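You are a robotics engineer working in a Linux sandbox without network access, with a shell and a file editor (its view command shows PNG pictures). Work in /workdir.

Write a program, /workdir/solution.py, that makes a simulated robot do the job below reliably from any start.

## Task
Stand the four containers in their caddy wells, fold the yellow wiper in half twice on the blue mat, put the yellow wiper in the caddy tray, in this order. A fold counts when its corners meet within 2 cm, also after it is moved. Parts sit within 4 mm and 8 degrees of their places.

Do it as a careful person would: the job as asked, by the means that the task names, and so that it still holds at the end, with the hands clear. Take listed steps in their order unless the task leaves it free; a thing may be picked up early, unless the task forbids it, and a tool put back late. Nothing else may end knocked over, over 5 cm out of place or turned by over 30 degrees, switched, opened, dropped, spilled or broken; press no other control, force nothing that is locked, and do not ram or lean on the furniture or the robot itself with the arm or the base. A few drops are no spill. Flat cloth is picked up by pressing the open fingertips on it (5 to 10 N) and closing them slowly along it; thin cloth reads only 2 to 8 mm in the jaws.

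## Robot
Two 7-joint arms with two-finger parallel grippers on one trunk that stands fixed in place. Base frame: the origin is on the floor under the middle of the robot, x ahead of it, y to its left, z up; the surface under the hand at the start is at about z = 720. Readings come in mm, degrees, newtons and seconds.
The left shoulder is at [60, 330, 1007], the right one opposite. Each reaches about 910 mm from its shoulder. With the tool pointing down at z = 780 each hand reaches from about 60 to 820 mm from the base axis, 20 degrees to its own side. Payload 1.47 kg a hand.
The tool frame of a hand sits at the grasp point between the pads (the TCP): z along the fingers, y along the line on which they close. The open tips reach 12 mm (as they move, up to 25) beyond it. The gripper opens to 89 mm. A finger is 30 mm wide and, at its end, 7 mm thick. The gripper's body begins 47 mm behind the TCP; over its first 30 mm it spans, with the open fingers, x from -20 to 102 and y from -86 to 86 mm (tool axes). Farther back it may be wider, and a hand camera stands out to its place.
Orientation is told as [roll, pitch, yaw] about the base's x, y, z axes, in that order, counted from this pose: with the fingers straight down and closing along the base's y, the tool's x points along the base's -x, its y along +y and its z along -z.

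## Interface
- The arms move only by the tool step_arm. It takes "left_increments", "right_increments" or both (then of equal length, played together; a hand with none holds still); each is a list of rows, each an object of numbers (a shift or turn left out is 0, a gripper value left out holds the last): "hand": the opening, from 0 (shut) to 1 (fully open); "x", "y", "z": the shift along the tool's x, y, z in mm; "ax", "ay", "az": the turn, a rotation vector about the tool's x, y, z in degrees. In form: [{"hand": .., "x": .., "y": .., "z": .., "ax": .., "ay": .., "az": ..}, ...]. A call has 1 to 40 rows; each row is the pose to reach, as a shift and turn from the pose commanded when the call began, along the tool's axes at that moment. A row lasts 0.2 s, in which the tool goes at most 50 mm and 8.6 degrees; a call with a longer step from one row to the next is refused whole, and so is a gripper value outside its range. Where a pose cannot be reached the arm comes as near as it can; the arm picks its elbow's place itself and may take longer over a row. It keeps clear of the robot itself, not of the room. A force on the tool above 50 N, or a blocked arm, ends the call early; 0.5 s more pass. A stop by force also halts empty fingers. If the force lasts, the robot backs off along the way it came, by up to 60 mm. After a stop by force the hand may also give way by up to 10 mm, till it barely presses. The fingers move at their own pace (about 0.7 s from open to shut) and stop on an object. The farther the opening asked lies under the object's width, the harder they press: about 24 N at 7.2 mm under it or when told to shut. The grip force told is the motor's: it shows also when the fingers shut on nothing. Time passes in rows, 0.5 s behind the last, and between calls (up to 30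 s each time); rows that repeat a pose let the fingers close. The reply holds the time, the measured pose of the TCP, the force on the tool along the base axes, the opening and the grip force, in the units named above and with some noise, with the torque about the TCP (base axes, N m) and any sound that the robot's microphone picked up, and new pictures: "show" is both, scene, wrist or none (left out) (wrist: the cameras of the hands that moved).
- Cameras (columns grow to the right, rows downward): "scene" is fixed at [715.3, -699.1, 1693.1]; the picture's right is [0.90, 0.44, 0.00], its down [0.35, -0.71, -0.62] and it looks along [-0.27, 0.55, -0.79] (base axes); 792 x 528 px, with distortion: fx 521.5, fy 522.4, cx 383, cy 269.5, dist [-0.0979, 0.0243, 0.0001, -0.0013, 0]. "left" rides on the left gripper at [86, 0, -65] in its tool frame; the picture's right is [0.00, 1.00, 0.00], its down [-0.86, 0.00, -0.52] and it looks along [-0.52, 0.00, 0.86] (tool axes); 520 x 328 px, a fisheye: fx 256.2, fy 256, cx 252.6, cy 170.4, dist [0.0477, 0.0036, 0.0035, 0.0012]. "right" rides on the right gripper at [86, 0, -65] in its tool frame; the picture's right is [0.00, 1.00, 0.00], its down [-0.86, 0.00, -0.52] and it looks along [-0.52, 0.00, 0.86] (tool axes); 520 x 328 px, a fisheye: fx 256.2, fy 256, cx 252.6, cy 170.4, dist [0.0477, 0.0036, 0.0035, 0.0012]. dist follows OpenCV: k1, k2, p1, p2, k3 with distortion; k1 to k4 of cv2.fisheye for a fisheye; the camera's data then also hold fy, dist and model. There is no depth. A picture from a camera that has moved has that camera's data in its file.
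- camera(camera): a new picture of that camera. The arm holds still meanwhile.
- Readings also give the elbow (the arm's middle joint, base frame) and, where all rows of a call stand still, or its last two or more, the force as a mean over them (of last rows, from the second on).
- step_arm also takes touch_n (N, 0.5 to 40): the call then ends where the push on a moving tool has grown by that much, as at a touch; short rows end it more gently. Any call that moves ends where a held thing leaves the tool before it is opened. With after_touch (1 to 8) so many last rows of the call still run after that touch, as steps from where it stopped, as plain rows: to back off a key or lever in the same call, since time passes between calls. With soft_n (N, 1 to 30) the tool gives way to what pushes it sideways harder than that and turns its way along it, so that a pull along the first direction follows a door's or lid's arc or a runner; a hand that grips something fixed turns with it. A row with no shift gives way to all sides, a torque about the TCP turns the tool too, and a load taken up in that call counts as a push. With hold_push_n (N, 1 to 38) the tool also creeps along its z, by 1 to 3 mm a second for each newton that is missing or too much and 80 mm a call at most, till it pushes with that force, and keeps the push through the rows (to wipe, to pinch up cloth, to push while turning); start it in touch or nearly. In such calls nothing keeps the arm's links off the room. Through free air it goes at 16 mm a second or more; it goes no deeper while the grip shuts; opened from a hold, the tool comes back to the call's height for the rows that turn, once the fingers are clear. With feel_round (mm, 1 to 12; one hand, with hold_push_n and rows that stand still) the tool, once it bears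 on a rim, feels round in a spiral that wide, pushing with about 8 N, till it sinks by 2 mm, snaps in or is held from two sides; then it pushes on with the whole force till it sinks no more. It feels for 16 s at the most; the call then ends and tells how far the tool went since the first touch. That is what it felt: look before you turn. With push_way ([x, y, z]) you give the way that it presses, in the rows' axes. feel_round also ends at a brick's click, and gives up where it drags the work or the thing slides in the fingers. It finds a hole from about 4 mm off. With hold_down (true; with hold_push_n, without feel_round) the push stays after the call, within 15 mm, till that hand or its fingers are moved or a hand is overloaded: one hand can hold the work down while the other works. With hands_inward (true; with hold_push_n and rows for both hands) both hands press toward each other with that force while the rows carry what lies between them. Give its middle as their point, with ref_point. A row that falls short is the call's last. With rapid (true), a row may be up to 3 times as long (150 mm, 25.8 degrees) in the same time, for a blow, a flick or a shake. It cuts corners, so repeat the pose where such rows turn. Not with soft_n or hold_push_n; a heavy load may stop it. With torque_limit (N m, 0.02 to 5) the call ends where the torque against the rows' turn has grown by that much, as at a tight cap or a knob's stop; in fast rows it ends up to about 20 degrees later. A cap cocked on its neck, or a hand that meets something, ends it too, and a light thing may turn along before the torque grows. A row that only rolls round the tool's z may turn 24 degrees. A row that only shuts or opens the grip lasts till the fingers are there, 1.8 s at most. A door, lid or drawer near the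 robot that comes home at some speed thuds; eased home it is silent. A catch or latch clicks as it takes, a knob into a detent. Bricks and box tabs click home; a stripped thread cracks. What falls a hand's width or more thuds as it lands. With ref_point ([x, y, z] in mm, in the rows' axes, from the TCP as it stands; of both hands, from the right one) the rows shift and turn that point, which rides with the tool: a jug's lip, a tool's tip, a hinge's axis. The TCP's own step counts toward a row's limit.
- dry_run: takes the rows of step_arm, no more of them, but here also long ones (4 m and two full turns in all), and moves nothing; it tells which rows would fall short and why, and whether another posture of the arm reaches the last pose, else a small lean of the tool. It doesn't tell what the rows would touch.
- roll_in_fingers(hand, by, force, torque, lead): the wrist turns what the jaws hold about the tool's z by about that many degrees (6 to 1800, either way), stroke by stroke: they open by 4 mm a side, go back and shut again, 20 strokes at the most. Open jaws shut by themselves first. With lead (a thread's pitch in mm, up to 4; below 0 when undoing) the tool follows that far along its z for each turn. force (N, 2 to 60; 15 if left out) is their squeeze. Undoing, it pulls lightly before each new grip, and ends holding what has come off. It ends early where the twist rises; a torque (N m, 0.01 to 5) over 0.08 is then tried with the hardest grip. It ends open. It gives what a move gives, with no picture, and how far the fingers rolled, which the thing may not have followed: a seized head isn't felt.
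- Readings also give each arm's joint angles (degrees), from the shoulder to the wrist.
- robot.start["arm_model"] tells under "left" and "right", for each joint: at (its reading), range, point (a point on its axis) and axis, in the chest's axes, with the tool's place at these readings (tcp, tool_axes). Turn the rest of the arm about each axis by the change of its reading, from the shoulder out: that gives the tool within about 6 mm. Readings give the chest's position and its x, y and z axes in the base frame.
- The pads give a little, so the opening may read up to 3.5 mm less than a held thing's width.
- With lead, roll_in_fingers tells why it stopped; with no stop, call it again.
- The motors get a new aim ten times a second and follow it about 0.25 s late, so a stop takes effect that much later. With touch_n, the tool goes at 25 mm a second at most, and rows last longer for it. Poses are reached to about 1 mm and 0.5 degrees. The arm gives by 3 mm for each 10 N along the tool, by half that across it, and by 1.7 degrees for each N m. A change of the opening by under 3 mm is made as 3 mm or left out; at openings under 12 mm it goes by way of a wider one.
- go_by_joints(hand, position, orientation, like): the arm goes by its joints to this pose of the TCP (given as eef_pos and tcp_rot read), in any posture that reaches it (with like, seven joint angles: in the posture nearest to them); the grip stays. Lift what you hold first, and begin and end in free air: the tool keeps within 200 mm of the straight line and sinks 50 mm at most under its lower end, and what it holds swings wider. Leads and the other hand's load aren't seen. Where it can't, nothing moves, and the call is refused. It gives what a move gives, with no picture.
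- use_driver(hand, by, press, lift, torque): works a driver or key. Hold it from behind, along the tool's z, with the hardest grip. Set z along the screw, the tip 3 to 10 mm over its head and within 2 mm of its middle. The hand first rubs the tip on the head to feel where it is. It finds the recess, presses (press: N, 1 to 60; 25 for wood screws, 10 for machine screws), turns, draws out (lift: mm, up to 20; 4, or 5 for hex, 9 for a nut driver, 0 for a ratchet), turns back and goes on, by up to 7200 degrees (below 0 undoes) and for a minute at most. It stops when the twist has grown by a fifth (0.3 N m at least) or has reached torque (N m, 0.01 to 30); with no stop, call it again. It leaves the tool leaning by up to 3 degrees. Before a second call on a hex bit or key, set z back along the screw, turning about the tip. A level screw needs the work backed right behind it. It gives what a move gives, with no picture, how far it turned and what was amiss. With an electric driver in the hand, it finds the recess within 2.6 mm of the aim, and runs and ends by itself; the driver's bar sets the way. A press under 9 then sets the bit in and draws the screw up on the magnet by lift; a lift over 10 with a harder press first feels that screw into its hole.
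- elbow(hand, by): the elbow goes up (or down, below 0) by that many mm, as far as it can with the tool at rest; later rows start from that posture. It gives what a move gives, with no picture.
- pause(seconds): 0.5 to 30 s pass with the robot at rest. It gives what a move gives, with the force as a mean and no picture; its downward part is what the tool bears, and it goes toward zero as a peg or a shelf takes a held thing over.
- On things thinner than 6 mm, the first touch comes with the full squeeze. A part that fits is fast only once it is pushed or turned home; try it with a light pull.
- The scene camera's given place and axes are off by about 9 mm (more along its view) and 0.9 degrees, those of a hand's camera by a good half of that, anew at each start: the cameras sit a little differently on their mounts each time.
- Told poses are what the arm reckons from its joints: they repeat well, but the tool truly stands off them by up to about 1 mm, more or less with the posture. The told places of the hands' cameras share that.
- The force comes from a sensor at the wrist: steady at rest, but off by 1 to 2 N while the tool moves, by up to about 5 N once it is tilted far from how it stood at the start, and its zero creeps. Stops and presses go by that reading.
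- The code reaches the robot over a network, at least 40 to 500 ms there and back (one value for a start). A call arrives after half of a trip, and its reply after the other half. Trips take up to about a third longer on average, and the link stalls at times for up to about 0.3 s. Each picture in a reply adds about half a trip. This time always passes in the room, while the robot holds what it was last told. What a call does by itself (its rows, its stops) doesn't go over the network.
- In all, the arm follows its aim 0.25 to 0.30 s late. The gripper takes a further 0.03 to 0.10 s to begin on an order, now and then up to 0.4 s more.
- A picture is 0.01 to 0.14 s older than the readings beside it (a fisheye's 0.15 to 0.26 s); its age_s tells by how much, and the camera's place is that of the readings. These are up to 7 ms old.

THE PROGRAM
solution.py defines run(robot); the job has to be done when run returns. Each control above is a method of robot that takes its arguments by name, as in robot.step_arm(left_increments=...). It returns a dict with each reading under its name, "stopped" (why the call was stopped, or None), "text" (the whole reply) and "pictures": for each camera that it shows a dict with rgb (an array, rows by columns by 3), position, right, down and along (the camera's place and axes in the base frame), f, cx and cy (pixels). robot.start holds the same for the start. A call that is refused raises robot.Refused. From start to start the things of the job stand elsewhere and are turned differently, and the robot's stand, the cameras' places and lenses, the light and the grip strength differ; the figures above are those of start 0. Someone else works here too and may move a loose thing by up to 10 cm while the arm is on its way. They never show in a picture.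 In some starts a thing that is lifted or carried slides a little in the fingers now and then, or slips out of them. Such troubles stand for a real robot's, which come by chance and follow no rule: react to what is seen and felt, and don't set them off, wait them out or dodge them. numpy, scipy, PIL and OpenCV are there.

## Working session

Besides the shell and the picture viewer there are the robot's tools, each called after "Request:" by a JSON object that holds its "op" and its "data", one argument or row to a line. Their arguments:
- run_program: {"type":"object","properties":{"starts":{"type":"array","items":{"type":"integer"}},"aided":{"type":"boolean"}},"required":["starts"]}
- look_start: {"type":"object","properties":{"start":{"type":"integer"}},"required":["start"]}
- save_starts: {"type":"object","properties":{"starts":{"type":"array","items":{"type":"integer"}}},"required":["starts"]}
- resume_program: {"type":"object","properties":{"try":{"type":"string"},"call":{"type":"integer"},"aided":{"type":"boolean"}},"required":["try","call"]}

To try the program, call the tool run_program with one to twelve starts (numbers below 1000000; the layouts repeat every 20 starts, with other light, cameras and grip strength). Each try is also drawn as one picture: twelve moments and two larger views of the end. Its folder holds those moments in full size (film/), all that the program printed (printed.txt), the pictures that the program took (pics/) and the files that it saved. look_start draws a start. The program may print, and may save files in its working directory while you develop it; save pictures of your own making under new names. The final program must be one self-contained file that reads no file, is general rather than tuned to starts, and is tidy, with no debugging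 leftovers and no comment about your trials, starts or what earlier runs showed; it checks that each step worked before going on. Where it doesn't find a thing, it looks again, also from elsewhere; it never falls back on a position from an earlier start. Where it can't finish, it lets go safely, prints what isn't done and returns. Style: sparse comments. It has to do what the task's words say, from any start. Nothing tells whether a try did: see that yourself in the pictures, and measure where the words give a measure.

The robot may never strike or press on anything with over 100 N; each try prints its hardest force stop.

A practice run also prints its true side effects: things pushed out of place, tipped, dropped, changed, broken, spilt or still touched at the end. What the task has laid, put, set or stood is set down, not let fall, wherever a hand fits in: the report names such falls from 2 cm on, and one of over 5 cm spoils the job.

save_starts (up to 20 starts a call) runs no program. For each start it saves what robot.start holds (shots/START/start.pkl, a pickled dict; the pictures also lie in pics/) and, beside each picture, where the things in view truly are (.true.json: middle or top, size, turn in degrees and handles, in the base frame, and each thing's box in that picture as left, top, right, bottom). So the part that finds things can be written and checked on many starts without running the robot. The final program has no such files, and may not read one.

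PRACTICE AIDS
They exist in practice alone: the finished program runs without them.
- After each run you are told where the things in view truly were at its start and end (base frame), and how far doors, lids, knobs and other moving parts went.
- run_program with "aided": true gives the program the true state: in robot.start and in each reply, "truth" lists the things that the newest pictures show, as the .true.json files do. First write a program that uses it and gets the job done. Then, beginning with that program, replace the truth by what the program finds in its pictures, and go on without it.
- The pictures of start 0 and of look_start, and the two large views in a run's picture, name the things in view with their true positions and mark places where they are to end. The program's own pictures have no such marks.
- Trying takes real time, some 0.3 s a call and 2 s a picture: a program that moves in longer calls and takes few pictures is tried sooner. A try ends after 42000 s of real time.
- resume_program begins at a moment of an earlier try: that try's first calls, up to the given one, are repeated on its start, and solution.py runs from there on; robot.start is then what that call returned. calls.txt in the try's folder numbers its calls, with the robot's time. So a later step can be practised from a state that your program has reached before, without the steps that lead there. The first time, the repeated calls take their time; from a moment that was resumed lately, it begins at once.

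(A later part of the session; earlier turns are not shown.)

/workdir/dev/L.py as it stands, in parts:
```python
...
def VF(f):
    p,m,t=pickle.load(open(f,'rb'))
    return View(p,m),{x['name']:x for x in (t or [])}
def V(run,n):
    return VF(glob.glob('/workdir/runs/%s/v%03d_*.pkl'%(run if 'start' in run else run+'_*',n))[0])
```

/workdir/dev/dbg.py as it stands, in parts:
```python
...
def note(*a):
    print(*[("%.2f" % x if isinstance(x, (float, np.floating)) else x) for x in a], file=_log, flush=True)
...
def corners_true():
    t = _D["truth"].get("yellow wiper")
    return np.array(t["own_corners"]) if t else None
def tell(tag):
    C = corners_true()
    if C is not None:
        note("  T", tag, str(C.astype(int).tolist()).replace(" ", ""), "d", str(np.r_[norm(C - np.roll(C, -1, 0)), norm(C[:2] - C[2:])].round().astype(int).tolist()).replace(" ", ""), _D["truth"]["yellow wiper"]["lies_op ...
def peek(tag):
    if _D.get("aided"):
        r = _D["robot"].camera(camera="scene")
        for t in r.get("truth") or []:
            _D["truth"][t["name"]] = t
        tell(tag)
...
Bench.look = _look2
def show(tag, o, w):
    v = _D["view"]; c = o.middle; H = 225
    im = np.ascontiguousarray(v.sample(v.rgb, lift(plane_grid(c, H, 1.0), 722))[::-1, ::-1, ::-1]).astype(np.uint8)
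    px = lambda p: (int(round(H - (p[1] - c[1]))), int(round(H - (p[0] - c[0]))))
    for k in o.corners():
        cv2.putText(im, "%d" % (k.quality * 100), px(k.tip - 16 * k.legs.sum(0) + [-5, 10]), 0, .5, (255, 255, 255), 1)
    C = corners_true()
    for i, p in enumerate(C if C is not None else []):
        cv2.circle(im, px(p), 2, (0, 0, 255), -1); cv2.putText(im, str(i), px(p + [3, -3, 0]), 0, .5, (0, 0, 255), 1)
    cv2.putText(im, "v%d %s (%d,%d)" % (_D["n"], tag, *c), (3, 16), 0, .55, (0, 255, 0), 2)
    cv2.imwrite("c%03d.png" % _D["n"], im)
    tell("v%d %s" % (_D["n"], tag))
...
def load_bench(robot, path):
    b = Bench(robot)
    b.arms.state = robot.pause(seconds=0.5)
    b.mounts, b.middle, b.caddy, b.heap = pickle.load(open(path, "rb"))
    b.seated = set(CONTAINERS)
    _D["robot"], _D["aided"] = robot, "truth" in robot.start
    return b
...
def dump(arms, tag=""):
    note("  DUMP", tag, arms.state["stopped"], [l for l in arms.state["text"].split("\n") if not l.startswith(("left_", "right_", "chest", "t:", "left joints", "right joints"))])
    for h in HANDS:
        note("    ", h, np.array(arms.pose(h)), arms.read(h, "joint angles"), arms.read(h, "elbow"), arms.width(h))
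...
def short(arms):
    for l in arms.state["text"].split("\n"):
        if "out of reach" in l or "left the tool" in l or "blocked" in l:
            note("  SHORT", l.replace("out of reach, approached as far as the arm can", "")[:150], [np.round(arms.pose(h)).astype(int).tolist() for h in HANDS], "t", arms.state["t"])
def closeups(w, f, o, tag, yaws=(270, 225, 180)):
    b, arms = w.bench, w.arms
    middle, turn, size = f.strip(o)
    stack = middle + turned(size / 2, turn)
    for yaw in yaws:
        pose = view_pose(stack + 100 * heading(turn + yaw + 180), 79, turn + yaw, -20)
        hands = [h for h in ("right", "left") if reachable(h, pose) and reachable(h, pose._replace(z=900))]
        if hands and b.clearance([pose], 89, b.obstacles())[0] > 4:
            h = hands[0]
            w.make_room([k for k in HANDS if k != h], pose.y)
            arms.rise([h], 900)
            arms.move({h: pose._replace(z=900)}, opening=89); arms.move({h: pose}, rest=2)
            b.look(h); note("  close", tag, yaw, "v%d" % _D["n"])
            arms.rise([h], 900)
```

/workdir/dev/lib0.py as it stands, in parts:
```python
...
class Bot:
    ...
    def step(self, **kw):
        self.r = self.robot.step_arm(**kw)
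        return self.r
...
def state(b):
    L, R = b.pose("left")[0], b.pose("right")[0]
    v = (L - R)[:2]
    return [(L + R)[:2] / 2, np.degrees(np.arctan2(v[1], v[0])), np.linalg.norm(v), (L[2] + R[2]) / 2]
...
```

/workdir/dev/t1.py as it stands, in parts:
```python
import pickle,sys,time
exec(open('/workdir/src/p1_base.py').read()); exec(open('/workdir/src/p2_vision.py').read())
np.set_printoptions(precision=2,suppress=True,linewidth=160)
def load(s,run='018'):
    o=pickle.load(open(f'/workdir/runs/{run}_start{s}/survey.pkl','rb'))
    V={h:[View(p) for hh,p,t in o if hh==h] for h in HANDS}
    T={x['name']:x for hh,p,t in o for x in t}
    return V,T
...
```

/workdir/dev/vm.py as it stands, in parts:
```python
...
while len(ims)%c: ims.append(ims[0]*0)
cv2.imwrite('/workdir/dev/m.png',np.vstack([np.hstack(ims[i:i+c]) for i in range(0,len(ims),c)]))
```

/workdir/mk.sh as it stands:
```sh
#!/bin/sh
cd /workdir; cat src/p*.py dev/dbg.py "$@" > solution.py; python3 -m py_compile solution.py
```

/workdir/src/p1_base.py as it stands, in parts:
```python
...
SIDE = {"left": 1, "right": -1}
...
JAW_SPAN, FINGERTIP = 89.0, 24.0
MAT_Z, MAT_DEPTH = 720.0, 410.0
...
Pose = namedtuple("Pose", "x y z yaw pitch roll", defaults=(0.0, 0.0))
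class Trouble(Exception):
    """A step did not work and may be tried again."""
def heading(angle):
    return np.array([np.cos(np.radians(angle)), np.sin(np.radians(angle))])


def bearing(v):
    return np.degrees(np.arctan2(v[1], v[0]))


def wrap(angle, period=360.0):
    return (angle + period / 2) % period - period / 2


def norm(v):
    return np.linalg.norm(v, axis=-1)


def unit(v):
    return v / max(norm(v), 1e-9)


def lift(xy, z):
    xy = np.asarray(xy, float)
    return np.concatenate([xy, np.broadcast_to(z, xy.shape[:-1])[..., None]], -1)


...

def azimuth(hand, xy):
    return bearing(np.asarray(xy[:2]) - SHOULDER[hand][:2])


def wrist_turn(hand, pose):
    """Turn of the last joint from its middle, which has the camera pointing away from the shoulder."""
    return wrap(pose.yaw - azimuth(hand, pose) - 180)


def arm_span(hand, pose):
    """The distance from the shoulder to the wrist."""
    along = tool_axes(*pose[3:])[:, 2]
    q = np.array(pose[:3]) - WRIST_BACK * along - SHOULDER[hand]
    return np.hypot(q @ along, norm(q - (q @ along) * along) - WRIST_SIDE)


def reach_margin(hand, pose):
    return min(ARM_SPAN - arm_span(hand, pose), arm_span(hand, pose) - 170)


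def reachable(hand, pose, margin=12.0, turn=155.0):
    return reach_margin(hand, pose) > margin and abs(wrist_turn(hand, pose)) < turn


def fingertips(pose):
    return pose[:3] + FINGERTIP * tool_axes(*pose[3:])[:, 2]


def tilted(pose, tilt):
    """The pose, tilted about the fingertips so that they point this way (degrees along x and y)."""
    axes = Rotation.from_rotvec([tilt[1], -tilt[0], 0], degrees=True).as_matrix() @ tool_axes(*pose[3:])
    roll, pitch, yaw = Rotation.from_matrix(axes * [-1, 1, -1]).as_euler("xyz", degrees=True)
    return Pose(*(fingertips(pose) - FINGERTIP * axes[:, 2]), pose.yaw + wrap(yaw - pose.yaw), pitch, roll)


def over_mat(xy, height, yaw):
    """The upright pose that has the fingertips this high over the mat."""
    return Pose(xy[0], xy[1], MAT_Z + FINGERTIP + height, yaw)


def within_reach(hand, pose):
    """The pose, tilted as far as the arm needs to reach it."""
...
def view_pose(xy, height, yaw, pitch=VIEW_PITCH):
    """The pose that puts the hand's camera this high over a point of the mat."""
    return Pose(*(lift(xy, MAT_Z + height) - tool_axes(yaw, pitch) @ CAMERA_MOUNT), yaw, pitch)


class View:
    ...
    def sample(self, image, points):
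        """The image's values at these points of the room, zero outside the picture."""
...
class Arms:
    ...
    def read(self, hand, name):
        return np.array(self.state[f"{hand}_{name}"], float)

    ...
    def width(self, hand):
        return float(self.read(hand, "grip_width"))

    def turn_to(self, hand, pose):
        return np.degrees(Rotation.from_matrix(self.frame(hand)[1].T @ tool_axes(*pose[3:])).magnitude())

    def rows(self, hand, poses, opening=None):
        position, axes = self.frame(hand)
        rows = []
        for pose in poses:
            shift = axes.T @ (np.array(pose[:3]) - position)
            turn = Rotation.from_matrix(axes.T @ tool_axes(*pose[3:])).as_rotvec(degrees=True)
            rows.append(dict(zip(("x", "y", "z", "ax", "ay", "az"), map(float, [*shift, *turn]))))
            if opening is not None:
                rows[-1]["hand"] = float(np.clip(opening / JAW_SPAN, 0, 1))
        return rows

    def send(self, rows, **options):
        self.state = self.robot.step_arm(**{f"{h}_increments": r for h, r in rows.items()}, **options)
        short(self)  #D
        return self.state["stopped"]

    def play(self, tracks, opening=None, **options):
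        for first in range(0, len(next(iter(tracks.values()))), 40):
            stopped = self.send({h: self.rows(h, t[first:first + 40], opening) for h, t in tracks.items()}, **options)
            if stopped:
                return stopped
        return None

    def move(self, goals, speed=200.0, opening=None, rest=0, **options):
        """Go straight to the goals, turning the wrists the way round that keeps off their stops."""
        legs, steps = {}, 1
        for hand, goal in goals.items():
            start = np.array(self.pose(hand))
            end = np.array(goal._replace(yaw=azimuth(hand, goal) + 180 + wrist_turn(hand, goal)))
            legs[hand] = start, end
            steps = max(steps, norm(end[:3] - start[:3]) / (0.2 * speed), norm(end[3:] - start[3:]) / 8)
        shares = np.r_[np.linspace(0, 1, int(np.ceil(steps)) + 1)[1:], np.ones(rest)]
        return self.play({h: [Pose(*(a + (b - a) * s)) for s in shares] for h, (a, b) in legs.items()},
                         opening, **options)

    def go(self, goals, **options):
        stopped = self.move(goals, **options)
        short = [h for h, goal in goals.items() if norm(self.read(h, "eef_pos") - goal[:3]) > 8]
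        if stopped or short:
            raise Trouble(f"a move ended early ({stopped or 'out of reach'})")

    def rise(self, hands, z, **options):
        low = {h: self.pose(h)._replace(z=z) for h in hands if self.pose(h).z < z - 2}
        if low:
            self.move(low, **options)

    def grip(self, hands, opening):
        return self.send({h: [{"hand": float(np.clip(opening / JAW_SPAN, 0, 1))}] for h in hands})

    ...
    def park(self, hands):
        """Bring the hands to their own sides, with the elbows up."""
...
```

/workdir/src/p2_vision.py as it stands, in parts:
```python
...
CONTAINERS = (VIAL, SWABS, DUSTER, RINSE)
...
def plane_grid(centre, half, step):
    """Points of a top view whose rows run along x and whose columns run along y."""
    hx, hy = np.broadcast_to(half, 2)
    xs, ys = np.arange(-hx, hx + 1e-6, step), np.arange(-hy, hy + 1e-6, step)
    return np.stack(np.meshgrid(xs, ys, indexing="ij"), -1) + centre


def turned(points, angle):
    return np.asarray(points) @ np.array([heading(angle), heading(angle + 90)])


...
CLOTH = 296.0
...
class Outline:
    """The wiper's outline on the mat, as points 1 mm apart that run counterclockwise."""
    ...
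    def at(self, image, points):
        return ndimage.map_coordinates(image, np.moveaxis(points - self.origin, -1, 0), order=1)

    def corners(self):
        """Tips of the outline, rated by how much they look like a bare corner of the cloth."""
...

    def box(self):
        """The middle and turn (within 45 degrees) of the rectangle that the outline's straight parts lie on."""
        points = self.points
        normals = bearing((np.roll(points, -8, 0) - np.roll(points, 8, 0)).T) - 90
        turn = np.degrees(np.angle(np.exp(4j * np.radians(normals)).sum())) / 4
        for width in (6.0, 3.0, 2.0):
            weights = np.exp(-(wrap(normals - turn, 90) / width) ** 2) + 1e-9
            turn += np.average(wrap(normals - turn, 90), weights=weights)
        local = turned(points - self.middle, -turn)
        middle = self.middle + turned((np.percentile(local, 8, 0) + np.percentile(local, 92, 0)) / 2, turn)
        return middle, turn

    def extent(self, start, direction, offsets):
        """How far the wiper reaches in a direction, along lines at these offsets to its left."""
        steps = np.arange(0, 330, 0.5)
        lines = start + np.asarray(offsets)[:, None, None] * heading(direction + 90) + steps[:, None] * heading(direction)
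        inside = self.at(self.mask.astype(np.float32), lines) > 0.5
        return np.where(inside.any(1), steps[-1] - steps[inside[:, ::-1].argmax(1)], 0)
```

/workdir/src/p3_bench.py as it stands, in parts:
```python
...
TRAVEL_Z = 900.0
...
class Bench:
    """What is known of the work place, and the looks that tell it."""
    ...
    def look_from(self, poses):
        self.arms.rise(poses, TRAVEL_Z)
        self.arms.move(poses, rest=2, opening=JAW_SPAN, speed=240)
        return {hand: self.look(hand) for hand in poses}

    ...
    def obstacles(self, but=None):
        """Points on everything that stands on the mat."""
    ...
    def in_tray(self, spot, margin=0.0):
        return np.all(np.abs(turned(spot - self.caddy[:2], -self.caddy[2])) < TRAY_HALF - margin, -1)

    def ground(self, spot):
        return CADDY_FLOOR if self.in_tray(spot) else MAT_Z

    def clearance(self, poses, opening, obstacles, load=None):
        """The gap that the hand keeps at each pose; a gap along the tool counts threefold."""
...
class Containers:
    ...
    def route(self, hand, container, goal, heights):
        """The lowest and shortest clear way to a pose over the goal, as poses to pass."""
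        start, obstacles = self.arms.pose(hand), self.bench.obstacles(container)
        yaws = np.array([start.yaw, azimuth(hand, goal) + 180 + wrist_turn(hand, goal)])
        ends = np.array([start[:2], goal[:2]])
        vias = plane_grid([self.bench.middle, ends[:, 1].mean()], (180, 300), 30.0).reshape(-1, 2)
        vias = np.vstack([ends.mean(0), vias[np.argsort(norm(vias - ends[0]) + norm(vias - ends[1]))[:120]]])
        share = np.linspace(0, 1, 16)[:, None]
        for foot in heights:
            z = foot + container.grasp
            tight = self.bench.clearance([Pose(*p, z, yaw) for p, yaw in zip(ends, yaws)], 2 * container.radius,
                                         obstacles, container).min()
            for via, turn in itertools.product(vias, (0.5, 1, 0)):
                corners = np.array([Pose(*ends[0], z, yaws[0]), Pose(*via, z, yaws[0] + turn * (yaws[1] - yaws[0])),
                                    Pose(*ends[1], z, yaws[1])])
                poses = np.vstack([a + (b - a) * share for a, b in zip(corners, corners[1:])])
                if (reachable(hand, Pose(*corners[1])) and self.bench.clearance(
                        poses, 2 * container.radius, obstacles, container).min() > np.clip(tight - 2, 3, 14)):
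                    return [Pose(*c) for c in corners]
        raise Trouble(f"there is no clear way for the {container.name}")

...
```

```bash
cd /workdir && cat > src/p4_cloth.py <<'E'


# ---------------------------------------------------------------- the wiper

PINCH_OPENING, ONE_LAYER = 44.0, 2.9
HANG_HEIGHT = 312.0
SPREAD_ROUNDS, FOLD_TRIES = 12, 6

# How hanging halves are brushed over the mat and laid down: the way still to go, the height and the fingers' lean.
FIRST_LAY = ((200, 145, 10), (175, 115, 20), (135, 103, 25), (0, 12, 25))
SECOND_LAY = ((215, 130, 0), (185, 88, 10), (120, 78, 22), (0, 14, 30))

# The fingertips of both hands, on a line that runs from the right to the left one. `left` and `right` are the yaws
# counted from that line, so that 0 and 180 have the cameras face each other; `lean` tips the fingers across the line
# and `splay` toward each other.
Pair = namedtuple("Pair", "x y line gap height left right lean splay", defaults=(0.0, 0.0))

# A place to take the wiper: `out` points away from the cloth, `belief` is how likely it is one of its own corners.
Hold = namedtuple("Hold", "tip out depth belief")


def pair_poses(pair):
    poses = {}
    for hand in HANDS:
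        out = SIDE[hand] * heading(pair.line)
        upright = over_mat(pair[:2] + pair.gap / 2 * out, pair.height, pair.line + getattr(pair, hand))
        poses[hand] = tilted(upright, pair.lean * heading(pair.line - 90) - pair.splay * out)
    return poses


def pair_of(left, right):
    middle, across = (fingertips(left) + fingertips(right)) / 2, (fingertips(left) - fingertips(right))[:2]
    line = wrap(bearing(across) - 90) + 90
    return Pair(*middle[:2], line, norm(across), middle[2] - MAT_Z, left.yaw - line, right.yaw - line)


def shifted(pair, ahead, **changes):
    """The pair, moved across its line."""
    x, y = np.array(pair[:2]) + ahead * heading(pair.line - 90)
    return pair._replace(x=x, y=y, **changes)


def hands_apart(poses):
    """Whether two upright hands keep clear of each other, each taken as four discs."""
    centres, radii = np.array([(0, 0), (-68, 0), (0, 62), (0, -62)]), np.array([60, 44, 30, 30])
    left, right = (pose[:2] + turned(centres, pose.yaw) for pose in poses.values())
    return (norm(left[:, None] - right) > radii[:, None] + radii).all()


class Wiper:
    """Looks at the wiper and handles it with one hand or both."""

    def __init__(self, bench):
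        self.bench, self.arms = bench, bench.arms
        self.spot = bench.heap.mean(0) if len(bench.heap) else np.array([bench.middle, 0.0])
        self.near_edge = bench.middle - MAT_DEPTH / 2
        bench.heap = np.zeros((0, 2))

    @property
    def lane(self):
        """The y at which the open wiper lies clear of the caddy."""
        return max(0.0, self.bench.caddy[1] + 340)

    def look(self, hands=HANDS):
        """The wiper's outline, from over its middle."""
        elsewhere = [np.array([self.bench.middle - 30, y]) for y in (-250, 300, 30)]
        for attempt in range(7):
            options = [(h, view_pose(self.spot, 400 + 10 * attempt, yaw)) for h in hands for yaw in (180, 150, 210)]
            hand, pose = max(options, key=lambda o: min(reach_margin(*o), 40) - 0.1 * abs(o[1].yaw - 180) - SIDE[o[0]])
            self.make_room([h for h in HANDS if h != hand], self.spot[1])
            view = self.bench.look_from({hand: within_reach(hand, pose)})[hand]
            try:
                outline = Outline(view, self.spot, self.near_edge, self.bench.ground(self.spot) + 2)
            except Trouble:
                if not elsewhere:
                    raise
                self.spot = elsewhere.pop()
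                continue
            shift, self.spot = norm(outline.middle - self.spot), outline.middle
            show(outline)  #D
            if shift < 90 and (outline.whole or attempt > 2):
                return outline
        raise Trouble("the wiper cannot be seen whole")

    def make_room(self, hands, y):
        """Take these hands well to their own sides of y."""
        aside = {h: self.arms.pose(h)._replace(x=400, y=y + 350 * SIDE[h], z=980, pitch=0, roll=0) for h in hands
                 if SIDE[h] * (self.arms.pose(h).y - y) < 330}
        self.arms.rise(aside, TRAVEL_Z)
        if aside:
            self.arms.move({h: p._replace(yaw=azimuth(h, p) + 180 + np.clip(wrist_turn(h, p), -110, 110))
                            for h, p in aside.items()}, speed=240)

    def held(self, hand):
        return 0.7 < self.arms.width(hand) < 16

    def can_touch(self, hand, pose, opening=PINCH_OPENING):
        bench = self.bench
        return (reachable(hand, pose, 8, 150) and pose.x > self.near_edge + 8
                and bench.clearance([pose], opening, bench.obstacles())[0] > 4)

    def reach_down(self, poses, opening):
        """Bring the fingertips to poses just over the wiper, from above."""
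        arms = self.arms
        over = {h: p._replace(z=TRAVEL_Z) for h, p in poses.items()}
        if len(poses) == 2:
            pair = pair_of(*over.values())
            over = pair_poses(pair._replace(gap=max(pair.gap, 250)))
        arms.rise(poses, TRAVEL_Z)
        arms.go({h: within_reach(h, p) for h, p in over.items()}, opening=opening, speed=240)
        arms.go({h: p._replace(z=p.z + 45) for h, p in poses.items()})
        arms.go(poses, speed=90)

    def press(self, hands, push, end=0.0, inward=None):
        """Press the fingertips down and close them slowly; with `inward`, the finger on that side keeps its place."""
        arms = self.arms
        for _ in range(3):
            start = max(arms.width(h) for h in hands)
            ramp = np.r_[[start] * 4, np.arange(start - 7, max(end, 10) + 3, -7), end]
            rows = {}
            for hand in hands:
                here = arms.pose(hand)
                shifts = (start - np.maximum(ramp, 8))[:, None] / 2 * (np.zeros(2) if inward is None else inward)
                rows[hand] = [arms.rows(hand, [Pose(*(here[:2] + s), *here[2:])], w)[0] for s, w in zip(shifts, ramp)]
            if not arms.send(rows, hold_push_n=push):
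                break
        if not end and min(arms.read(h, "gripper_force") for h in hands) < 12:
            arms.grip(hands, 0)
        note("  press", {h: (arms.width(h), float(arms.pose(h).z)) for h in hands})  #D

    def pinch(self, poses, opening=PINCH_OPENING, push=8):
        self.reach_down(poses, opening)
        self.press(poses, push)
        if not all(self.held(h) for h in poses):
            raise Trouble("the fingers gathered no cloth")

    def draw(self, hand, poses, speed=80.0):
        """Move one hand through these poses, holding the wiper."""
        for pose in poses:
            self.arms.go({hand: within_reach(hand, pose)}, speed=speed)
            if not self.held(hand):
                raise Trouble("the wiper slipped out")

    def pair(self):
        return pair_of(*(self.arms.pose(h) for h in HANDS))

    def sweep(self, pairs, speed=110.0):
        """Move both hands through these places, holding the wiper."""
        tracks = {h: [] for h in HANDS}
        for a, b in zip(np.array(pairs), np.array(pairs[1:])):
            way = Pair(*(b - a))
            turn = max(abs(way.line + way.left), abs(way.line + way.right), abs(way.line)) + norm(way[-2:])
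            steps = int(np.ceil(max(norm([way.x, way.y, way.gap, way.height]) / (0.2 * speed), turn / 6, 1)))
            for share in np.linspace(0, 1, steps + 1)[1:]:
                for hand, pose in pair_poses(Pair(*(a + (b - a) * share))).items():
                    tracks[hand].append(within_reach(hand, pose))
        self.spot = np.array(pairs[-1][:2])
        if self.arms.play(tracks) or not all(self.held(h) for h in HANDS):
            raise Trouble("the wiper slipped out")
        if any(norm(self.arms.read(h, "eef_pos") - tracks[h][-1][:3]) > 10 for h in HANDS):
            raise Trouble("the hands fell short")

    def release(self, hands, opening=22.0):
        self.arms.grip(hands, opening)
        self.arms.rise(hands, TRAVEL_Z)

    def let_go(self):
        """Draw whatever is still held down onto the mat and open the hands."""
        arms = self.arms
        holding = [h for h in HANDS if self.held(h) and arms.pose(h).z > 790]
        free = [h for h in HANDS if h not in holding]
        if free:
            self.release(free, PINCH_OPENING)
        if holding:
            poses = {h: arms.pose(h) for h in holding}
            middle = np.mean([fingertips(p) for p in poses.values()], 0)
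            shift = np.array([min(self.bench.middle, 560), self.lane + 60]) - middle[:2]
            shift = shift * min(1, (middle[2] - MAT_Z) / max(norm(shift), 1))
            self.make_room(free, middle[1] + shift[1] / 2)
            arms.move({h: within_reach(h, Pose(*(p[:2] + shift), 765, *p[3:])) for h, p in poses.items()}, speed=110)
            self.spot = middle[:2] + shift / 2
            self.release(holding, PINCH_OPENING)
        arms.park(HANDS)


class Spreading:
    """Lays the wiper out flat. Hung from both hands and drawn onto the mat, it trails a corner for the next round."""

    def __init__(self, wiper):
        self.wiper, self.arms, self.bench = wiper, wiper.arms, wiper.bench
        self.chance = np.random.default_rng(0)
        self.trailing = None
        self.let_go_at = []

    def holds(self, outline):
        """The tips of the outline, and places along it that are no corner."""
        found = []
        for corner in outline.corners():
            belief = corner.quality
            if self.trailing is not None and corner.tip @ self.trailing > (outline.points @ self.trailing).max() - 18:
                belief = min(belief + 0.4, 1)
            for spot, earlier in self.let_go_at:
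                if norm(corner.tip - spot) < 45:
                    belief = 0.25 * belief + 0.65 * earlier
            found.append(Hold(corner.tip, bearing(-corner.legs.sum(0)), 11 + 8 * (1 - corner.quality), belief))
        points = outline.points
        normals = bearing((np.roll(points, -20, 0) - np.roll(points, 20, 0)).T) - 90
        return found + [Hold(p, out, 24, 0.0) for p, out in zip(points[::45], normals[::45])
                        if outline.at(outline.depth, [p - 24 * heading(out)])[0] > 17]

    def grips(self, hand, holds):
        """The poses in which this hand can take these holds."""
        poses = [(hold, over_mat(hold.tip - hold.depth * heading(hold.out), 8, hold.out + flip))
                 for hold in holds for flip in (0, 180)]
        return [(hold, wound(hand, pose)) for hold, pose in poses if self.wiper.can_touch(hand, pose)]

    @staticmethod
    def hanging(take, way):
        """The pair turned to lay the wiper this way along x, and by how much the wrists' stops leave it twisted."""
        yaws, twist = {}, 0
        for hand in HANDS:
            yaw = 90 + getattr(take, hand)
            yaw += wrap(90 - yaw, 180) - SIDE[hand] * way * 45
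            yaws[hand] = np.clip(yaw, 62 - 22 * SIDE[hand], 298 - 22 * SIDE[hand]) - 90
            twist += abs(yaws[hand] + 90 - yaw)
        return take._replace(line=90, **yaws), twist

    def worth(self, left, right):
        """How much nearer to lying flat a round with these two holds is likely to bring the wiper."""
        span = left.tip - right.tip
        low, high = sorted([left.belief, right.belief])
        slants = wrap(np.array([left.out - bearing(span), bearing(-span) - right.out]))
        edge = abs(norm(span) - 282) < 25 and np.all(np.abs(slants - 45 * np.sign(slants[0])) < 16)
        again = all(any(norm(hold.tip - spot) < 45 for spot, _ in self.let_go_at) for hold in (left, right))
        second = (low - 0.3) * (1.6 if edge else 0.7) if norm(span) < CLOTH + 12 else 0
        return (high + max(second, 0.05 * low) + 0.2 * edge - 0.5 * again - max(norm(span) - 345, 0) / 100
                - max(235 - norm(span), 0) / 150 + 0.03 * self.chance.normal())

    def choose(self, outline):
        """The best holds and poses for both hands, and the way to lay the wiper that keeps its upper face up."""
        holds, best = self.holds(outline), (-np.inf, None)
        for (left, left_pose), (right, right_pose) in itertools.product(*(self.grips(h, holds) for h in HANDS)):
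            span = np.subtract(left_pose[:2], right_pose[:2])
            score = self.worth(left, right) + 0.1 * unit(span)[1]
            poses = {"left": left_pose, "right": right_pose}
            if score > best[0] and norm(span) > 145 and unit(span)[1] > -0.1 and hands_apart(poses):
                take = pair_of(left_pose, right_pose)
                way = 1 if (take[:2] - outline.middle) @ heading(take.line - 90) > 0 else -1
                score -= self.hanging(take, way)[1] / 400
                if score > best[0]:
                    best = score, ({"left": left, "right": right}, poses, way)
        return best[1]

    def take(self, holds, poses):
        """Pinch both holds; where that catches nothing or several layers, pinch the top layer farther in."""
        wiper, arms = self.wiper, self.arms
        wiper.reach_down(poses, PINCH_OPENING)
        wiper.press(HANDS, 5)
        for hand, hold in holds.items():
            deeper = {**poses, hand: over_mat(hold.tip - 42 * heading(hold.out), 8, poses[hand].yaw)}
            doubled = arms.width(hand) > ONE_LAYER and not any(norm(hold.tip - s) < 45 for s, _ in self.let_go_at)
            if (doubled or not wiper.held(hand)) and hands_apart(deeper) and wiper.can_touch(hand, deeper[hand]):
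                holds[hand], poses = hold._replace(belief=hold.belief / 2), deeper
                wiper.release([hand], PINCH_OPENING)
                wiper.pinch({hand: poses[hand]}, push=6)

    def stretch(self, pair):
        """Draw the hands apart till the cloth between them is taut."""
        def pull():
            return (self.arms.read("right", "force") - self.arms.read("left", "force"))[:2] @ heading(pair.line) / 2
        slack = pull()
        while pull() - slack < 0.9 and pair.gap < 385:
            wider = pair._replace(gap=pair.gap + (6 if 255 < pair.gap < 290 else 12))
            self.wiper.sweep([pair, wider], 60)
            pair = wider
        note("  stretch", pair.gap, pull(), slack)  #D
        return pair._replace(gap=pair.gap - 5)

    def hang_and_lay(self, way):
        """Let the wiper hang taut from both hands, then draw it onto the mat, this way along x."""
        wiper = self.wiper
        take = wiper.pair()
        high = take._replace(x=np.clip(take.x, 400, 560), height=190, gap=take.gap - 8 * (take.gap > 240))
        wiper.sweep([take, take._replace(height=50), high], 130)
        if high.gap < 232:
            high = self.stretch(high)
        hang = self.hanging(high, way)[0]._replace(x=min(high.x, 520), y=wiper.lane, height=HANG_HEIGHT,
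                                                   gap=high.gap - 4, splay=0.3 * max(236 - high.gap, 0))
        wiper.sweep([high, high._replace(splay=hang.splay), hang], 130)
        hang = self.stretch(hang)
        peek("hang")  #D
        end = hang._replace(x=min(self.bench.middle + 160, 725) if way > 0 else max(wiper.near_edge + 28, 285), height=3)
        path = ((335, 296), (295, 272), (22, 24), (0, 3))
        wiper.sweep([hang] + [shifted(end, -way * back, height=height) for back, height in path])
        wiper.release(HANDS, 34)
        wiper.spot, self.trailing = np.array(shifted(end, -way * 125)[:2]), np.array([-way, 0])
        return pair_poses(end)

    def toss(self, outline, toward):
        """Lift the wiper by its top layer, near this place, so that its folds fall open, and draw it onto the mat."""
        wiper = self.wiper
        spots = plane_grid(outline.middle, 150, 10.0).reshape(-1, 2)
        spots = spots[outline.at(outline.depth, spots) > min(28, 0.7 * outline.depth.max())]
        options = ((hand, over_mat(spot, 12, yaw)) for spot in spots[np.argsort(norm(spots - toward))]
                   for hand in HANDS for yaw in (180, 270 - 22 * SIDE[hand], 90 - 22 * SIDE[hand]))
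        hand, pose = next((o for o in options if wiper.can_touch(*o)), (None, None))
        if hand is None:
            raise Trouble("the wiper cannot be taken where it lies")
        wiper.make_room([h for h in HANDS if h != hand], SIDE[hand] * min(SIDE[hand] * pose.y, SIDE[hand] * wiper.lane - 100))
        wiper.pinch({hand: pose}, push=6)
        x, y, way = min(self.bench.middle, 570), wiper.lane + 60, SIDE[hand]
        path = [(pose[:2], 200), ((x, y - way * 150), 385), ((x, y - way * 130), 340), ((x, y + way * 190), 10)]
        wiper.draw(hand, [over_mat(spot, height, pose.yaw) for spot, height in path], 140)
        wiper.release([hand], PINCH_OPENING)
        wiper.spot, self.trailing, self.let_go_at = np.array([x, y]), np.array([0, -way]), [(path[-1][0], 0.3)]

    @staticmethod
    def flat_corners(outline, slack):
        """The corners of the wiper if it lies flat: far right, far left, near left and near right."""
        tips = np.array([c.tip for c in outline.corners()[:4] if c.quality > 0.3])
        if len(tips) < 4:
            return None
        tips = tips[np.argsort(wrap(bearing((tips - tips.mean(0)).T) - 90))]
        sides = norm(tips - np.roll(tips, -1, 0))
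        note("  flat?", sides, norm(tips[:2] - tips[2:]), outline.area / CLOTH ** 2)  #D
        return tips if np.all(np.abs(sides - CLOTH) < slack) and outline.area > CLOTH * (CLOTH - 1.3 * slack) else None

    def run(self, usable):
        """Spread the wiper till it lies flat in a usable place; gives its corners."""
        wiper, areas = self.wiper, []
        for count in range(SPREAD_ROUNDS):
            outline = wiper.look()
            tips = self.flat_corners(outline, 7 + max(count - 3, 0))
            if tips is not None and usable(tips):
                return tips
            areas.append(outline.area / CLOTH ** 2)
            stuck = len(areas) > 2 and np.ptp(areas[-3:]) < 0.02
            choice = None if self.bench.in_tray(outline.middle, -40) else self.choose(outline)
            note("ROUND", count, "area", areas[-1], "t", self.arms.state["t"], choice and [(h.tip.round().tolist(), round(h.out), round(h.belief, 2)) for h in choice[0].values()], choice and choice[2], stuck)  #D
            try:
                if choice is None:
                    self.toss(outline, outline.middle)
                    continue
                holds, poses, way = choice
                self.take(holds, poses)
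                laid = self.hang_and_lay(-way if stuck else way)
                self.let_go_at = [(laid[h][:2], holds[h].belief) for h in HANDS]
                areas = [] if stuck else areas
            except Trouble as trouble:
                note("TROUBLE", str(trouble), self.arms.state["t"]); dump(self.arms)  #D
                self.trailing, self.let_go_at = None, []
                wiper.let_go()
        raise Trouble("the wiper does not lie flat")


class Folding:
    """Folds the wiper in half by lifting it at both ends of the fold line and laying the halves down together."""

    def __init__(self, wiper):
        self.wiper, self.arms, self.bench = wiper, wiper.arms, wiper.bench

    @staticmethod
    def midline(tips):
        left, right = (tips[1] + tips[2]) / 2, (tips[0] + tips[3]) / 2
        return Pair(*(left + right) / 2, bearing(left - right), norm(left - right) - 28, 8, 180, 180)

    def can_take(self, pair):
        return all(self.wiper.can_touch(h, p) for h, p in pair_poses(pair).items())

    def hang_and_lay(self, goal, way, path):
        wiper = self.wiper
        take = wiper.pair()._replace(splay=goal.splay)
        pairs = [take, take._replace(height=158, gap=goal.gap)]
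        pairs += [shifted(goal, -way * back, height=height, lean=-way * lean) for back, height, lean in path]
        for leg in zip(pairs, pairs[1:]):
            wiper.sweep(leg, 80)
            if leg[1] is pairs[1]: peek("fold hang")  #D
        wiper.release(HANDS)
        wiper.spot = np.array(shifted(goal, -way * 62)[:2])

    def first(self, tips):
        """Leaves a strip that points away from the robot, with the fold on its right."""
        wiper, take = self.wiper, self.midline(tips)
        wiper.pinch(pair_poses(take))
        centre = take._replace(x=max(wiper.near_edge + 172, 450), y=max(wiper.lane + 40, 0.36 * wiper.near_edge), line=12)
        self.hang_and_lay(shifted(centre, 62), 1, FIRST_LAY)

    def clamp_ridge(self, take):
        """Lift the folded side till both layers rise in one ridge, and close the left hand on its open end."""
        wiper, arms = self.wiper, self.arms
        left, right = pair_poses(take).values()
        across = heading(take.line)
        for height, pitch in ((25, 4), (50, 9), (56, 13), (60, 18)):
            sunk = take.gap + 25 - np.sqrt((take.gap + 25) ** 2 - height ** 2)
            wiper.draw("right", [tilted(over_mat(right[:2] + sunk * across, height, right.yaw), pitch * across)], 60)
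            if height < 50:
                continue
            arms.go({"left": left._replace(z=800)}, opening=34)
            arms.go({"left": left}, speed=50)
            self.bench.look("left"); tell("tent")  #D
            arms.send({"left": [{"hand": width / JAW_SPAN} for width in (28, 22, 16, 0)]})
            arms.grip(["left"], 0)
            peek("clamped %.1f" % arms.width("left"))  #D
            if 3.2 < arms.width("left") < 7.5:
                return
            arms.grip(["left"], 34)
            arms.rise(["left"], 790)
        raise Trouble("the fingers did not get both layers")

    def second(self):
        """Gives the direction that the new fold faces."""
        wiper, arms = self.wiper, self.arms
        middle, turn, size = wiper.look().rectangle()
        take = Pair(*(middle - 1.5 * heading(turn + 90)), turn + 90, size[1] - 37, 5, 180, 0)
        if np.any(np.abs(size - [CLOTH + 1, CLOTH / 2]) > 10) or not self.can_take(take):
            raise Trouble("the first fold is uneven")
        left, right = pair_poses(take).values()
        arms.go({"left": over_mat(left[:2] + 135 * heading(take.line), 156, left.yaw),
                 "right": within_reach("right", right._replace(z=TRAVEL_Z))}, speed=240)
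        wiper.pinch({"right": right._replace(z=right.z + 3)}, 52)
        if arms.width("right") < ONE_LAYER:
            wiper.release(["right"], 52)
            wiper.pinch({"right": right._replace(z=right.z + 3)}, 52)
        self.clamp_ridge(take)
        take = take._replace(splay=4.5)
        arms.go(pair_poses(take._replace(height=55)), speed=60)
        goal = take._replace(x=max(wiper.near_edge + 62, 400), y=wiper.lane - 10, line=115)
        self.hang_and_lay(goal, -1, SECOND_LAY)
        return goal.line + 90


class Packet:
    """The twice folded wiper. Its last fold faces `heads`; its four corners lie at the far end of the diagonal."""

    def __init__(self, wiper, heads):
        self.wiper, self.arms, self.bench = wiper, wiper.arms, wiper.bench
        self.heads = heads
        self.look()

    def look(self):
        self.outline = outline = self.wiper.look()
        self.middle, turn, size = outline.rectangle()
        quarters = round((self.heads - turn) / 90)
        self.heads, self.size = turn + 90 * quarters, np.roll(size, quarters)
        self.diagonal = self.heads - 135
        along, across = turned(outline.points - self.middle, -self.diagonal).T
        chord = across[np.abs(along - along.max() + 30) < 1.5]
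        self.fan = np.ptp(chord) - 66
        self.tip = self.middle + turned([along.max(), (chord.min() + chord.max()) / 2], self.diagonal)
        note("  PACKET size", self.size, "fan", self.fan, "heads", self.heads, "true", stack_true(self))  #D

    def at_corners(self, depth, height, opening):
        """A hand and its pose that far in from the corners' tip, closing across the diagonal if it is open."""
        spot = self.tip - depth * heading(self.diagonal)
        height += self.bench.ground(spot) - MAT_Z
        options = [(h, over_mat(spot, height, self.diagonal + turn + 90 * (opening == 0))) for h in HANDS for turn in (0, 180)]
        options = [o for o in options if self.wiper.can_touch(*o, opening)]
        if not options:
            raise Trouble("the wiper's corners cannot be reached")
        hand, pose = max(options, key=lambda o: min(reach_margin(*o), 60) - 0.3 * abs(wrist_turn(*o)) + 10 * SIDE[o[0]])
        self.wiper.make_room([h for h in HANDS if h != hand], spot[1])
        return hand, pose

    def square_up(self):
        """Push corners that are fanned out together from both sides."""
        opening = min(self.fan + 62, JAW_SPAN)
        hand, pose = self.at_corners(9, 1 - 7 * (opening > 80), opening)
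        self.wiper.reach_down({hand: pose}, opening)
        self.wiper.press([hand], 4, end=17)
        self.wiper.release([hand], 32)
        self.look()

    def corners_meet(self):
        """Feel with a fingertip whether all four layers reach the tip, since a short one may lie hidden."""
        arms = self.arms
        hand, pose = self.at_corners(30, 14, 0)
        self.wiper.reach_down({hand: pose}, 0)
        heights = []
        for depth in (55, 27, 22, 17, 12):
            over = Pose(*(self.tip - (depth + 7) * heading(self.diagonal)), *pose[2:])
            arms.go({hand: over})
            arms.go({hand: over._replace(z=over.z - 8)})
            arms.send({hand: [{"z": 0.0}] * 8}, hold_push_n=1.8)
            heights.append(arms.pose(hand).z)
            note("    feel", depth, heights[-1] - pose.z + 14, arms.read(hand, "force")[2])  #D
            arms.rise([hand], pose.z)
        arms.rise([hand], TRAVEL_Z)
        return true_gap() < 18

    def is_square(self):
        return np.all(np.abs(self.size - CLOTH / 2 - 3) < 12) and self.fan < 15

    def carrying(self, spot, height, lean):
        return tilted(over_mat(spot, height, self.heads - 90), -lean * heading(self.heads))

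    def scoop(self):
        """Sweep the last fold into the right hand; gives the place of the fingertips."""
        wiper, out = self.wiper, heading(self.heads)
        pose = self.carrying(self.middle + (self.size[0] / 2 - 7) * out, 9, 0)
        if not wiper.can_touch("right", pose):
            raise Trouble("the wiper's fold cannot be reached")
        wiper.make_room(["left"], self.middle[1])
        wiper.reach_down({"right": pose}, 46)
        wiper.press(["right"], 5, inward=-out)
        if not wiper.held("right"):
            raise Trouble("the fingers gathered no cloth")
        return np.array(self.arms.pose("right")[:2])

    def lay_again(self):
        """Let the layers hang from the fold, so that pleats drop out, and lay them down again."""
        wiper, out = self.wiper, heading(self.heads)
        start = self.scoop()
        wiper.draw("right", [self.carrying(start - back * out, height, 0) for back, height in ((40, 80), (60, 160))], 60)
        self.heads, end = 205.0, np.array([max(wiper.near_edge + 62, 400), wiper.lane - 10])
        wiper.draw("right", [self.carrying(end - back * heading(self.heads), *rest) for back, *rest in SECOND_LAY])
        wiper.release(["right"])
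        wiper.spot = end - 62 * heading(self.heads)
        self.look()

    def tidy(self):
        """Bring the four corners together; tells whether they meet."""
        for attempt in range(3):
            if attempt:
                self.lay_again()
            if self.fan > 50 or np.any(np.abs(self.size - CLOTH / 2) > 28):
                return False
            if self.fan > 7:
                self.square_up()
            if self.corners_meet() and self.is_square():
                return True
        return False

    def store(self):
        """Draw the wiper by its fold low over the rim into the tray; tells whether it lies there still folded."""
        wiper, bench = self.wiper, self.bench
        tray, turn = bench.caddy[:2], bench.caddy[2]
        spot = self.scoop() + 15 * heading(self.heads)
        wiper.draw("right", [self.carrying(spot, 36, 20)], 50)
        for goal in tray + turned([(-6, 200), (-6, -55)], turn):
            way, track = bearing(goal - spot), []
            for spot in np.linspace(spot, goal, int(norm(goal - spot) / 14) + 2)[1:]:
                self.heads += 8 * np.sin(np.radians(way - self.heads))
                track.append(self.carrying(spot, 36, 20))
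            wiper.spot = spot - 62 * heading(self.heads)
            if self.arms.play({"right": track}) or not wiper.held("right"):
                raise Trouble("the wiper slipped out")
        self.heads = turn + 270
        wiper.draw("right", [self.carrying(tray + turned((-6, -75), turn), 16, 25)], 60)
        wiper.release(["right"])
        self.look()
        return bench.in_tray(self.outline.points, -2).all() and self.corners_meet() and self.is_square()


def fold_and_store(bench):
    """Tells whether the wiper lies folded in the tray; a fold that has not come out is shaken open and made again."""
    wiper = Wiper(bench)
    spreading, folding = Spreading(wiper), Folding(wiper)
    for attempt in range(FOLD_TRIES):
        try:
            tips = spreading.run(lambda tips: folding.can_take(folding.midline(tips)))
            note("FLAT", wiper.arms.state["t"])  #D
            folding.first(tips)
            packet = Packet(wiper, folding.second())
            if packet.tidy() and packet.store():
                return True
            note("REDO", wiper.arms.state["t"])  #D
            if attempt < FOLD_TRIES - 1:
                spreading.toss(packet.outline, packet.tip)
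        except Trouble as trouble:
            note("TROUBLE", str(trouble), wiper.arms.state["t"]); dump(wiper.arms)  #D
            spreading.trailing, spreading.let_go_at = None, []
            wiper.let_go()
    return False
E
python3 - <<'E'
s=open('/workdir/src/p1_base.py').read()
s=s.replace('''def arm_span(hand, pose):''','''def wound(hand, pose):
    """The pose, its yaw counted the way round that keeps the wrist off its stops."""
    return pose._replace(yaw=azimuth(hand, pose) + 180 + wrist_turn(hand, pose))


def arm_span(hand, pose):''')
s=s.replace('''            start = np.array(self.pose(hand))
            end = np.array(goal._replace(yaw=azimuth(hand, goal) + 180 + wrist_turn(hand, goal)))
            legs[hand] = start, end
''','''            legs[hand] = start, end = np.array([self.pose(hand), wound(hand, goal)])
''')
s=s.replace('''        """Go straight to the goals, turning the wrists the way round that keeps off their stops."""\n''','''        """Go straight to the goals."""\n''')
old=s[s.index("    def turn_to(self"):s.index("    def rows(self")]
s=s.replace(old,'')
old=s[s.index("    def send(self"):s.index("    def move(self")]
new='''    def send(self, rows, **options):
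        try:
            self.state = self.robot.step_arm(**{f"{h}_increments": r for h, r in rows.items()}, **options)
        except self.robot.Refused as refusal:
            raise Trouble(f"a move was refused ({refusal})") from refusal
        short(self)  #D
        return self.state["stopped"]

    def play(self, tracks, opening=None, **options):
        """Pass through these poses, one a row, with rows put in where a step is too long."""
        paths = np.array([[self.pose(h), *track] for h, track in tracks.items()])
        paths[..., 3] = np.unwrap(paths[..., 3], period=360)
        steps = np.diff(paths, axis=1)
        parts = np.ceil(np.maximum(norm(steps[..., :3]) / 49.5, norm(steps[..., 3:]) / 8.05).max(0) + 1e-9).astype(int)
        paths = paths[:, :1] + np.cumsum(np.repeat(steps / parts[:, None], parts, 1), 1)
        for first in range(0, paths.shape[1], 40):
            stopped = self.send({h: self.rows(h, p[first:first + 40], opening) for h, p in zip(tracks, paths)}, **options)
            if stopped:
                return stopped
        return None

'''
s=s.replace(old,new)
s=s.replace('''        low = {h: self.pose(h)._replace(z=z) for h in hands if self.pose(h).z < z - 2}''','''        low = {h: self.pose(h)._replace(z=z) for h in hands if self.pose(h).z < z - 2}
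        low = {h: pose if reach_margin(h, pose) > 8 else within_reach(h, pose) for h, pose in low.items()}''')
open('/workdir/src/p1_base.py','w').write(s)
s=open('/workdir/src/p3_bench.py').read()
s=s.replace("yaws = np.array([start.yaw, azimuth(hand, goal) + 180 + wrist_turn(hand, goal)])","yaws = np.array([start.yaw, wound(hand, goal).yaw])")
open('/workdir/src/p3_bench.py','w').write(s)
s=open('/workdir/src/p2_vision.py').read()
old=s[s.index("    def box(self):"):s.index("    def extent(self")]
new=old.replace("def box(self)","def rectangle(self)").replace("The middle and turn (within 45 degrees) of","The middle, turn (within 45 degrees) and size of").replace("        return middle, turn\n",'''        reach = np.array([np.median(self.extent(middle, turn + a, np.linspace(-50, 50, 11))) for a in (0, 90, 180, 270)])
        note("  rect", middle, turn, reach[:2] + reach[2:])  #D
        return middle + turned((reach[:2] - reach[2:]) / 2, turn), turn, reach[:2] + reach[2:]
''')
s=s.replace(old,new)
open('/workdir/src/p2_vision.py','w').write(s)
s=open('/workdir/dev/dbg.py').read()
s=s.replace("def show(tag, o, w):\n","def show(o):\n    import sys; tag = sys._getframe(2).f_code.co_name; tag = sys._getframe(3).f_code.co_name if tag == 'look' else tag\n")
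s=s[:s.index("def closeups")]
s+='''def stack_true(p):
    C = corners_true()
    return None if C is None else (turned(C[:, :2] - p.tip, -p.diagonal).T.round().astype(int).tolist(), round(true_gap()))
def true_gap():
    C = corners_true()
    return norm(C[:, None] - C).max()
'''
open('/workdir/dev/dbg.py','w').write(s)
E
cat > dev/m3.py <<'E'
SPREAD_ROUNDS, FOLD_TRIES = 7, 1
def run(robot):
    b = load_bench(robot, "/workdir/runs/022_start4/bench.pkl")
    try:
        note("RESULT", fold_and_store(b), b.arms.state["t"])
    except Exception as t:
        import traceback; note("CRASH", traceback.format_exc()[-900:]); dump(b.arms)
E
./mk.sh dev/m3.py; cat dev/m2.py; cat dev/t5.py | head -20; sed -n 130,137p runs/022_start4/calls.txt
```

```text
def run(robot):
    bench = Bench(robot)
    bench.survey(0)
    Containers(bench).run()
    save_bench(bench)
    robot.pause(seconds=0.5)
    note("CLOTH", len(bench.seated), bench.arms.state["t"], bench.middle, bench.caddy)
    w = Wiper(bench); s = Spreading(w); f = Folding(w)
    for k in range(9):
        try:
            o = w.look("r%d" % k)
            tips = f.square(o)
            if tips is None:
                s.step(o)
                continue
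            note("FLAT", k)
            f.first(tips)
            f.second(w.look("once"))
            o = w.look("twice"); closeups(w, f, o, "twice")
            f.lay(o, np.array([max(w.near_edge + 130, 400), w.lane]), 0)
            o = w.look("relaid"); closeups(w, f, o, "relaid")
            f.lay(o, bench.caddy[:2], bench.caddy[2])
            o = w.look("tray", ["right"]); closeups(w, f, o, "tray", (270,))
            break
        except Trouble as t:
            note("TROUBLE", str(t)[:160], [np.array(bench.arms.pose(h)) for h in HANDS]); dump(bench.arms)
            w.let_go()
    bench.arms.park(HANDS)
exec(open('/workdir/dev/L.py').read())
import collections
res=collections.defaultdict(list)
for f in sorted(glob.glob('/workdir/runs/0[124][1248]_*/v0[0-4]*.pkl')):
    v,t=VF(f)
    if not t or not np.any(pickle.load(open(f,'rb'))[1]): continue
    maps=None
    for c in CONTAINERS:
        x=t.get(c.name)
        if not x or x['tilt']>2 or abs(x['foot_top_z'][0]-720)>1.5: continue
        foot=lift([x['centre'][:2]],720)
        top=foot+[0,0,c.height]
        uv=v.project(top)[0]
        if abs(uv[0]-253)>45 or uv[1]>290 or not v.sees(foot,8)[0]: continue
        if maps is None:
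            maps=colour_maps(v)
            gain=MAT_COLOUR/mat_colour(v); gain=gain.mean()*(gain/gain.mean())**0.7
            hsv=cv2.cvtColor((v.rgb*gain/255).astype(np.float32),cv2.COLOR_RGB2HSV)
        toward,_,_=facing(v,foot,UP)
        pts=[foot[0]+[0,0,h]+r*toward[0,0] for h,r,_ in c.bands]+[foot[0]+[0,0,c.lid[0]]+0.7*c.lid[1]*toward[0,0]]
130 230.9 s step_arm
131 232.1 s step_arm
132 233.4 s step_arm
133 235.6 s step_arm
134 235.8 s camera
135 237.1 s pause
136 240.7 s step_arm
137 240.8 s camera
```

```bash
cd /workdir && python3 - <<'E'
s=open('/workdir/src/p1_base.py').read()
s=s.replace('''        parts = np.ceil(np.maximum(norm(steps[..., :3]) / 49.5, norm(steps[..., 3:]) / 8.05).max(0) + 1e-9).astype(int)
''','''        turns = np.hypot(np.abs(steps[..., 3]) + np.abs(steps[..., 5]), steps[..., 4])
        parts = 1 + np.maximum(norm(steps[..., :3]) / 49.5, turns / 8.4).max(0).astype(int)
''')
s=s.replace('''            steps = max(steps, norm(end[:3] - start[:3]) / (0.2 * speed), norm(end[3:] - start[3:]) / 8)''','''            steps = max(steps, norm(end[:3] - start[:3]) / (0.2 * speed), turn_of(end - start) / 8)''')
s=s.replace('''        turns = np.hypot(np.abs(steps[..., 3]) + np.abs(steps[..., 5]), steps[..., 4])
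        parts = 1 + np.maximum(norm(steps[..., :3]) / 49.5, turns / 8.4).max(0).astype(int)
''','''        parts = 1 + np.maximum(norm(steps[..., :3]) / 49.5, turn_of(steps) / 8.4).max(0).astype(int)
''')
s=s.replace('''def azimuth(hand, xy):''','''def turn_of(step):
    """At most how far the tool turns in a step from one pose to another."""
    return np.hypot(np.abs(step[..., 3]) + np.abs(step[..., 5]), step[..., 4])


def azimuth(hand, xy):''')
open('/workdir/src/p1_base.py','w').write(s)
E
./mk.sh dev/m3.py; cat dev/L.py; cat > dev/t6.py <<'E'
exec(open('/workdir/dev/L.py').read())
import time,types
ims=[]
for d in sorted(glob.glob('/workdir/runs/044_*')):
    fs=sorted(glob.glob(d+'/c[0-9]*.png'))
    b=Bench(types.SimpleNamespace(start={})); b.mounts,b.middle,b.caddy,b.heap=pickle.load(open(d+'/bench.pkl','rb')); b.seated=set(CONTAINERS)
    w=Wiper(b); s=Spreading(w)
    n=int(fs[0][-7:-4]); v,t=VF(glob.glob(d+'/v%03d_*.pkl'%n)[0])
    o=Outline(v,np.array(t['yellow wiper']['centre'][:2]),w.near_edge); t0=time.time(); ch=s.choose(o)
    c=o.middle;H=180
    im=np.ascontiguousarray(v.sample(v.rgb,lift(plane_grid(c,H,1.0),722))[::-1,::-1,::-1]).astype(np.uint8)
    px=lambda p:(int(round(H-(p[1]-c[1]))),int(round(H-(p[0]-c[0]))))
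    if ch:
        for h,p in ch[1].items():
            col=(0,255,0) if h=='left' else (0,0,255)
            cv2.circle(im,px(p),6,col,2); cv2.line(im,px(p),px(p[:2]-50*heading(p.yaw)),col,2)
        cv2.putText(im,"%s way %d %.1fs"%(d.split('start')[-1],ch[2],time.time()-t0),(3,20),0,.7,(255,255,255),2)
    ims.append(cv2.resize(im,(260,260),interpolation=cv2.INTER_AREA))
cv2.imwrite('/workdir/dev/m.png',np.vstack([np.hstack(ims[i:i+6]) for i in range(0,12,6)]))
E
python3 dev/t6.py
```

```text
import pickle,sys,time,glob
for f in sorted(glob.glob('/workdir/src/p*.py')): exec(open(f).read())
np.set_printoptions(precision=2,suppress=True,linewidth=170)
def note(*a): pass
def VF(f):
    p,m,t=pickle.load(open(f,'rb'))
    return View(p,m),{x['name']:x for x in (t or [])}
def V(run,n):
    return VF(glob.glob('/workdir/runs/%s/v%03d_*.pkl'%(run if 'start' in run else run+'_*',n))[0])
```

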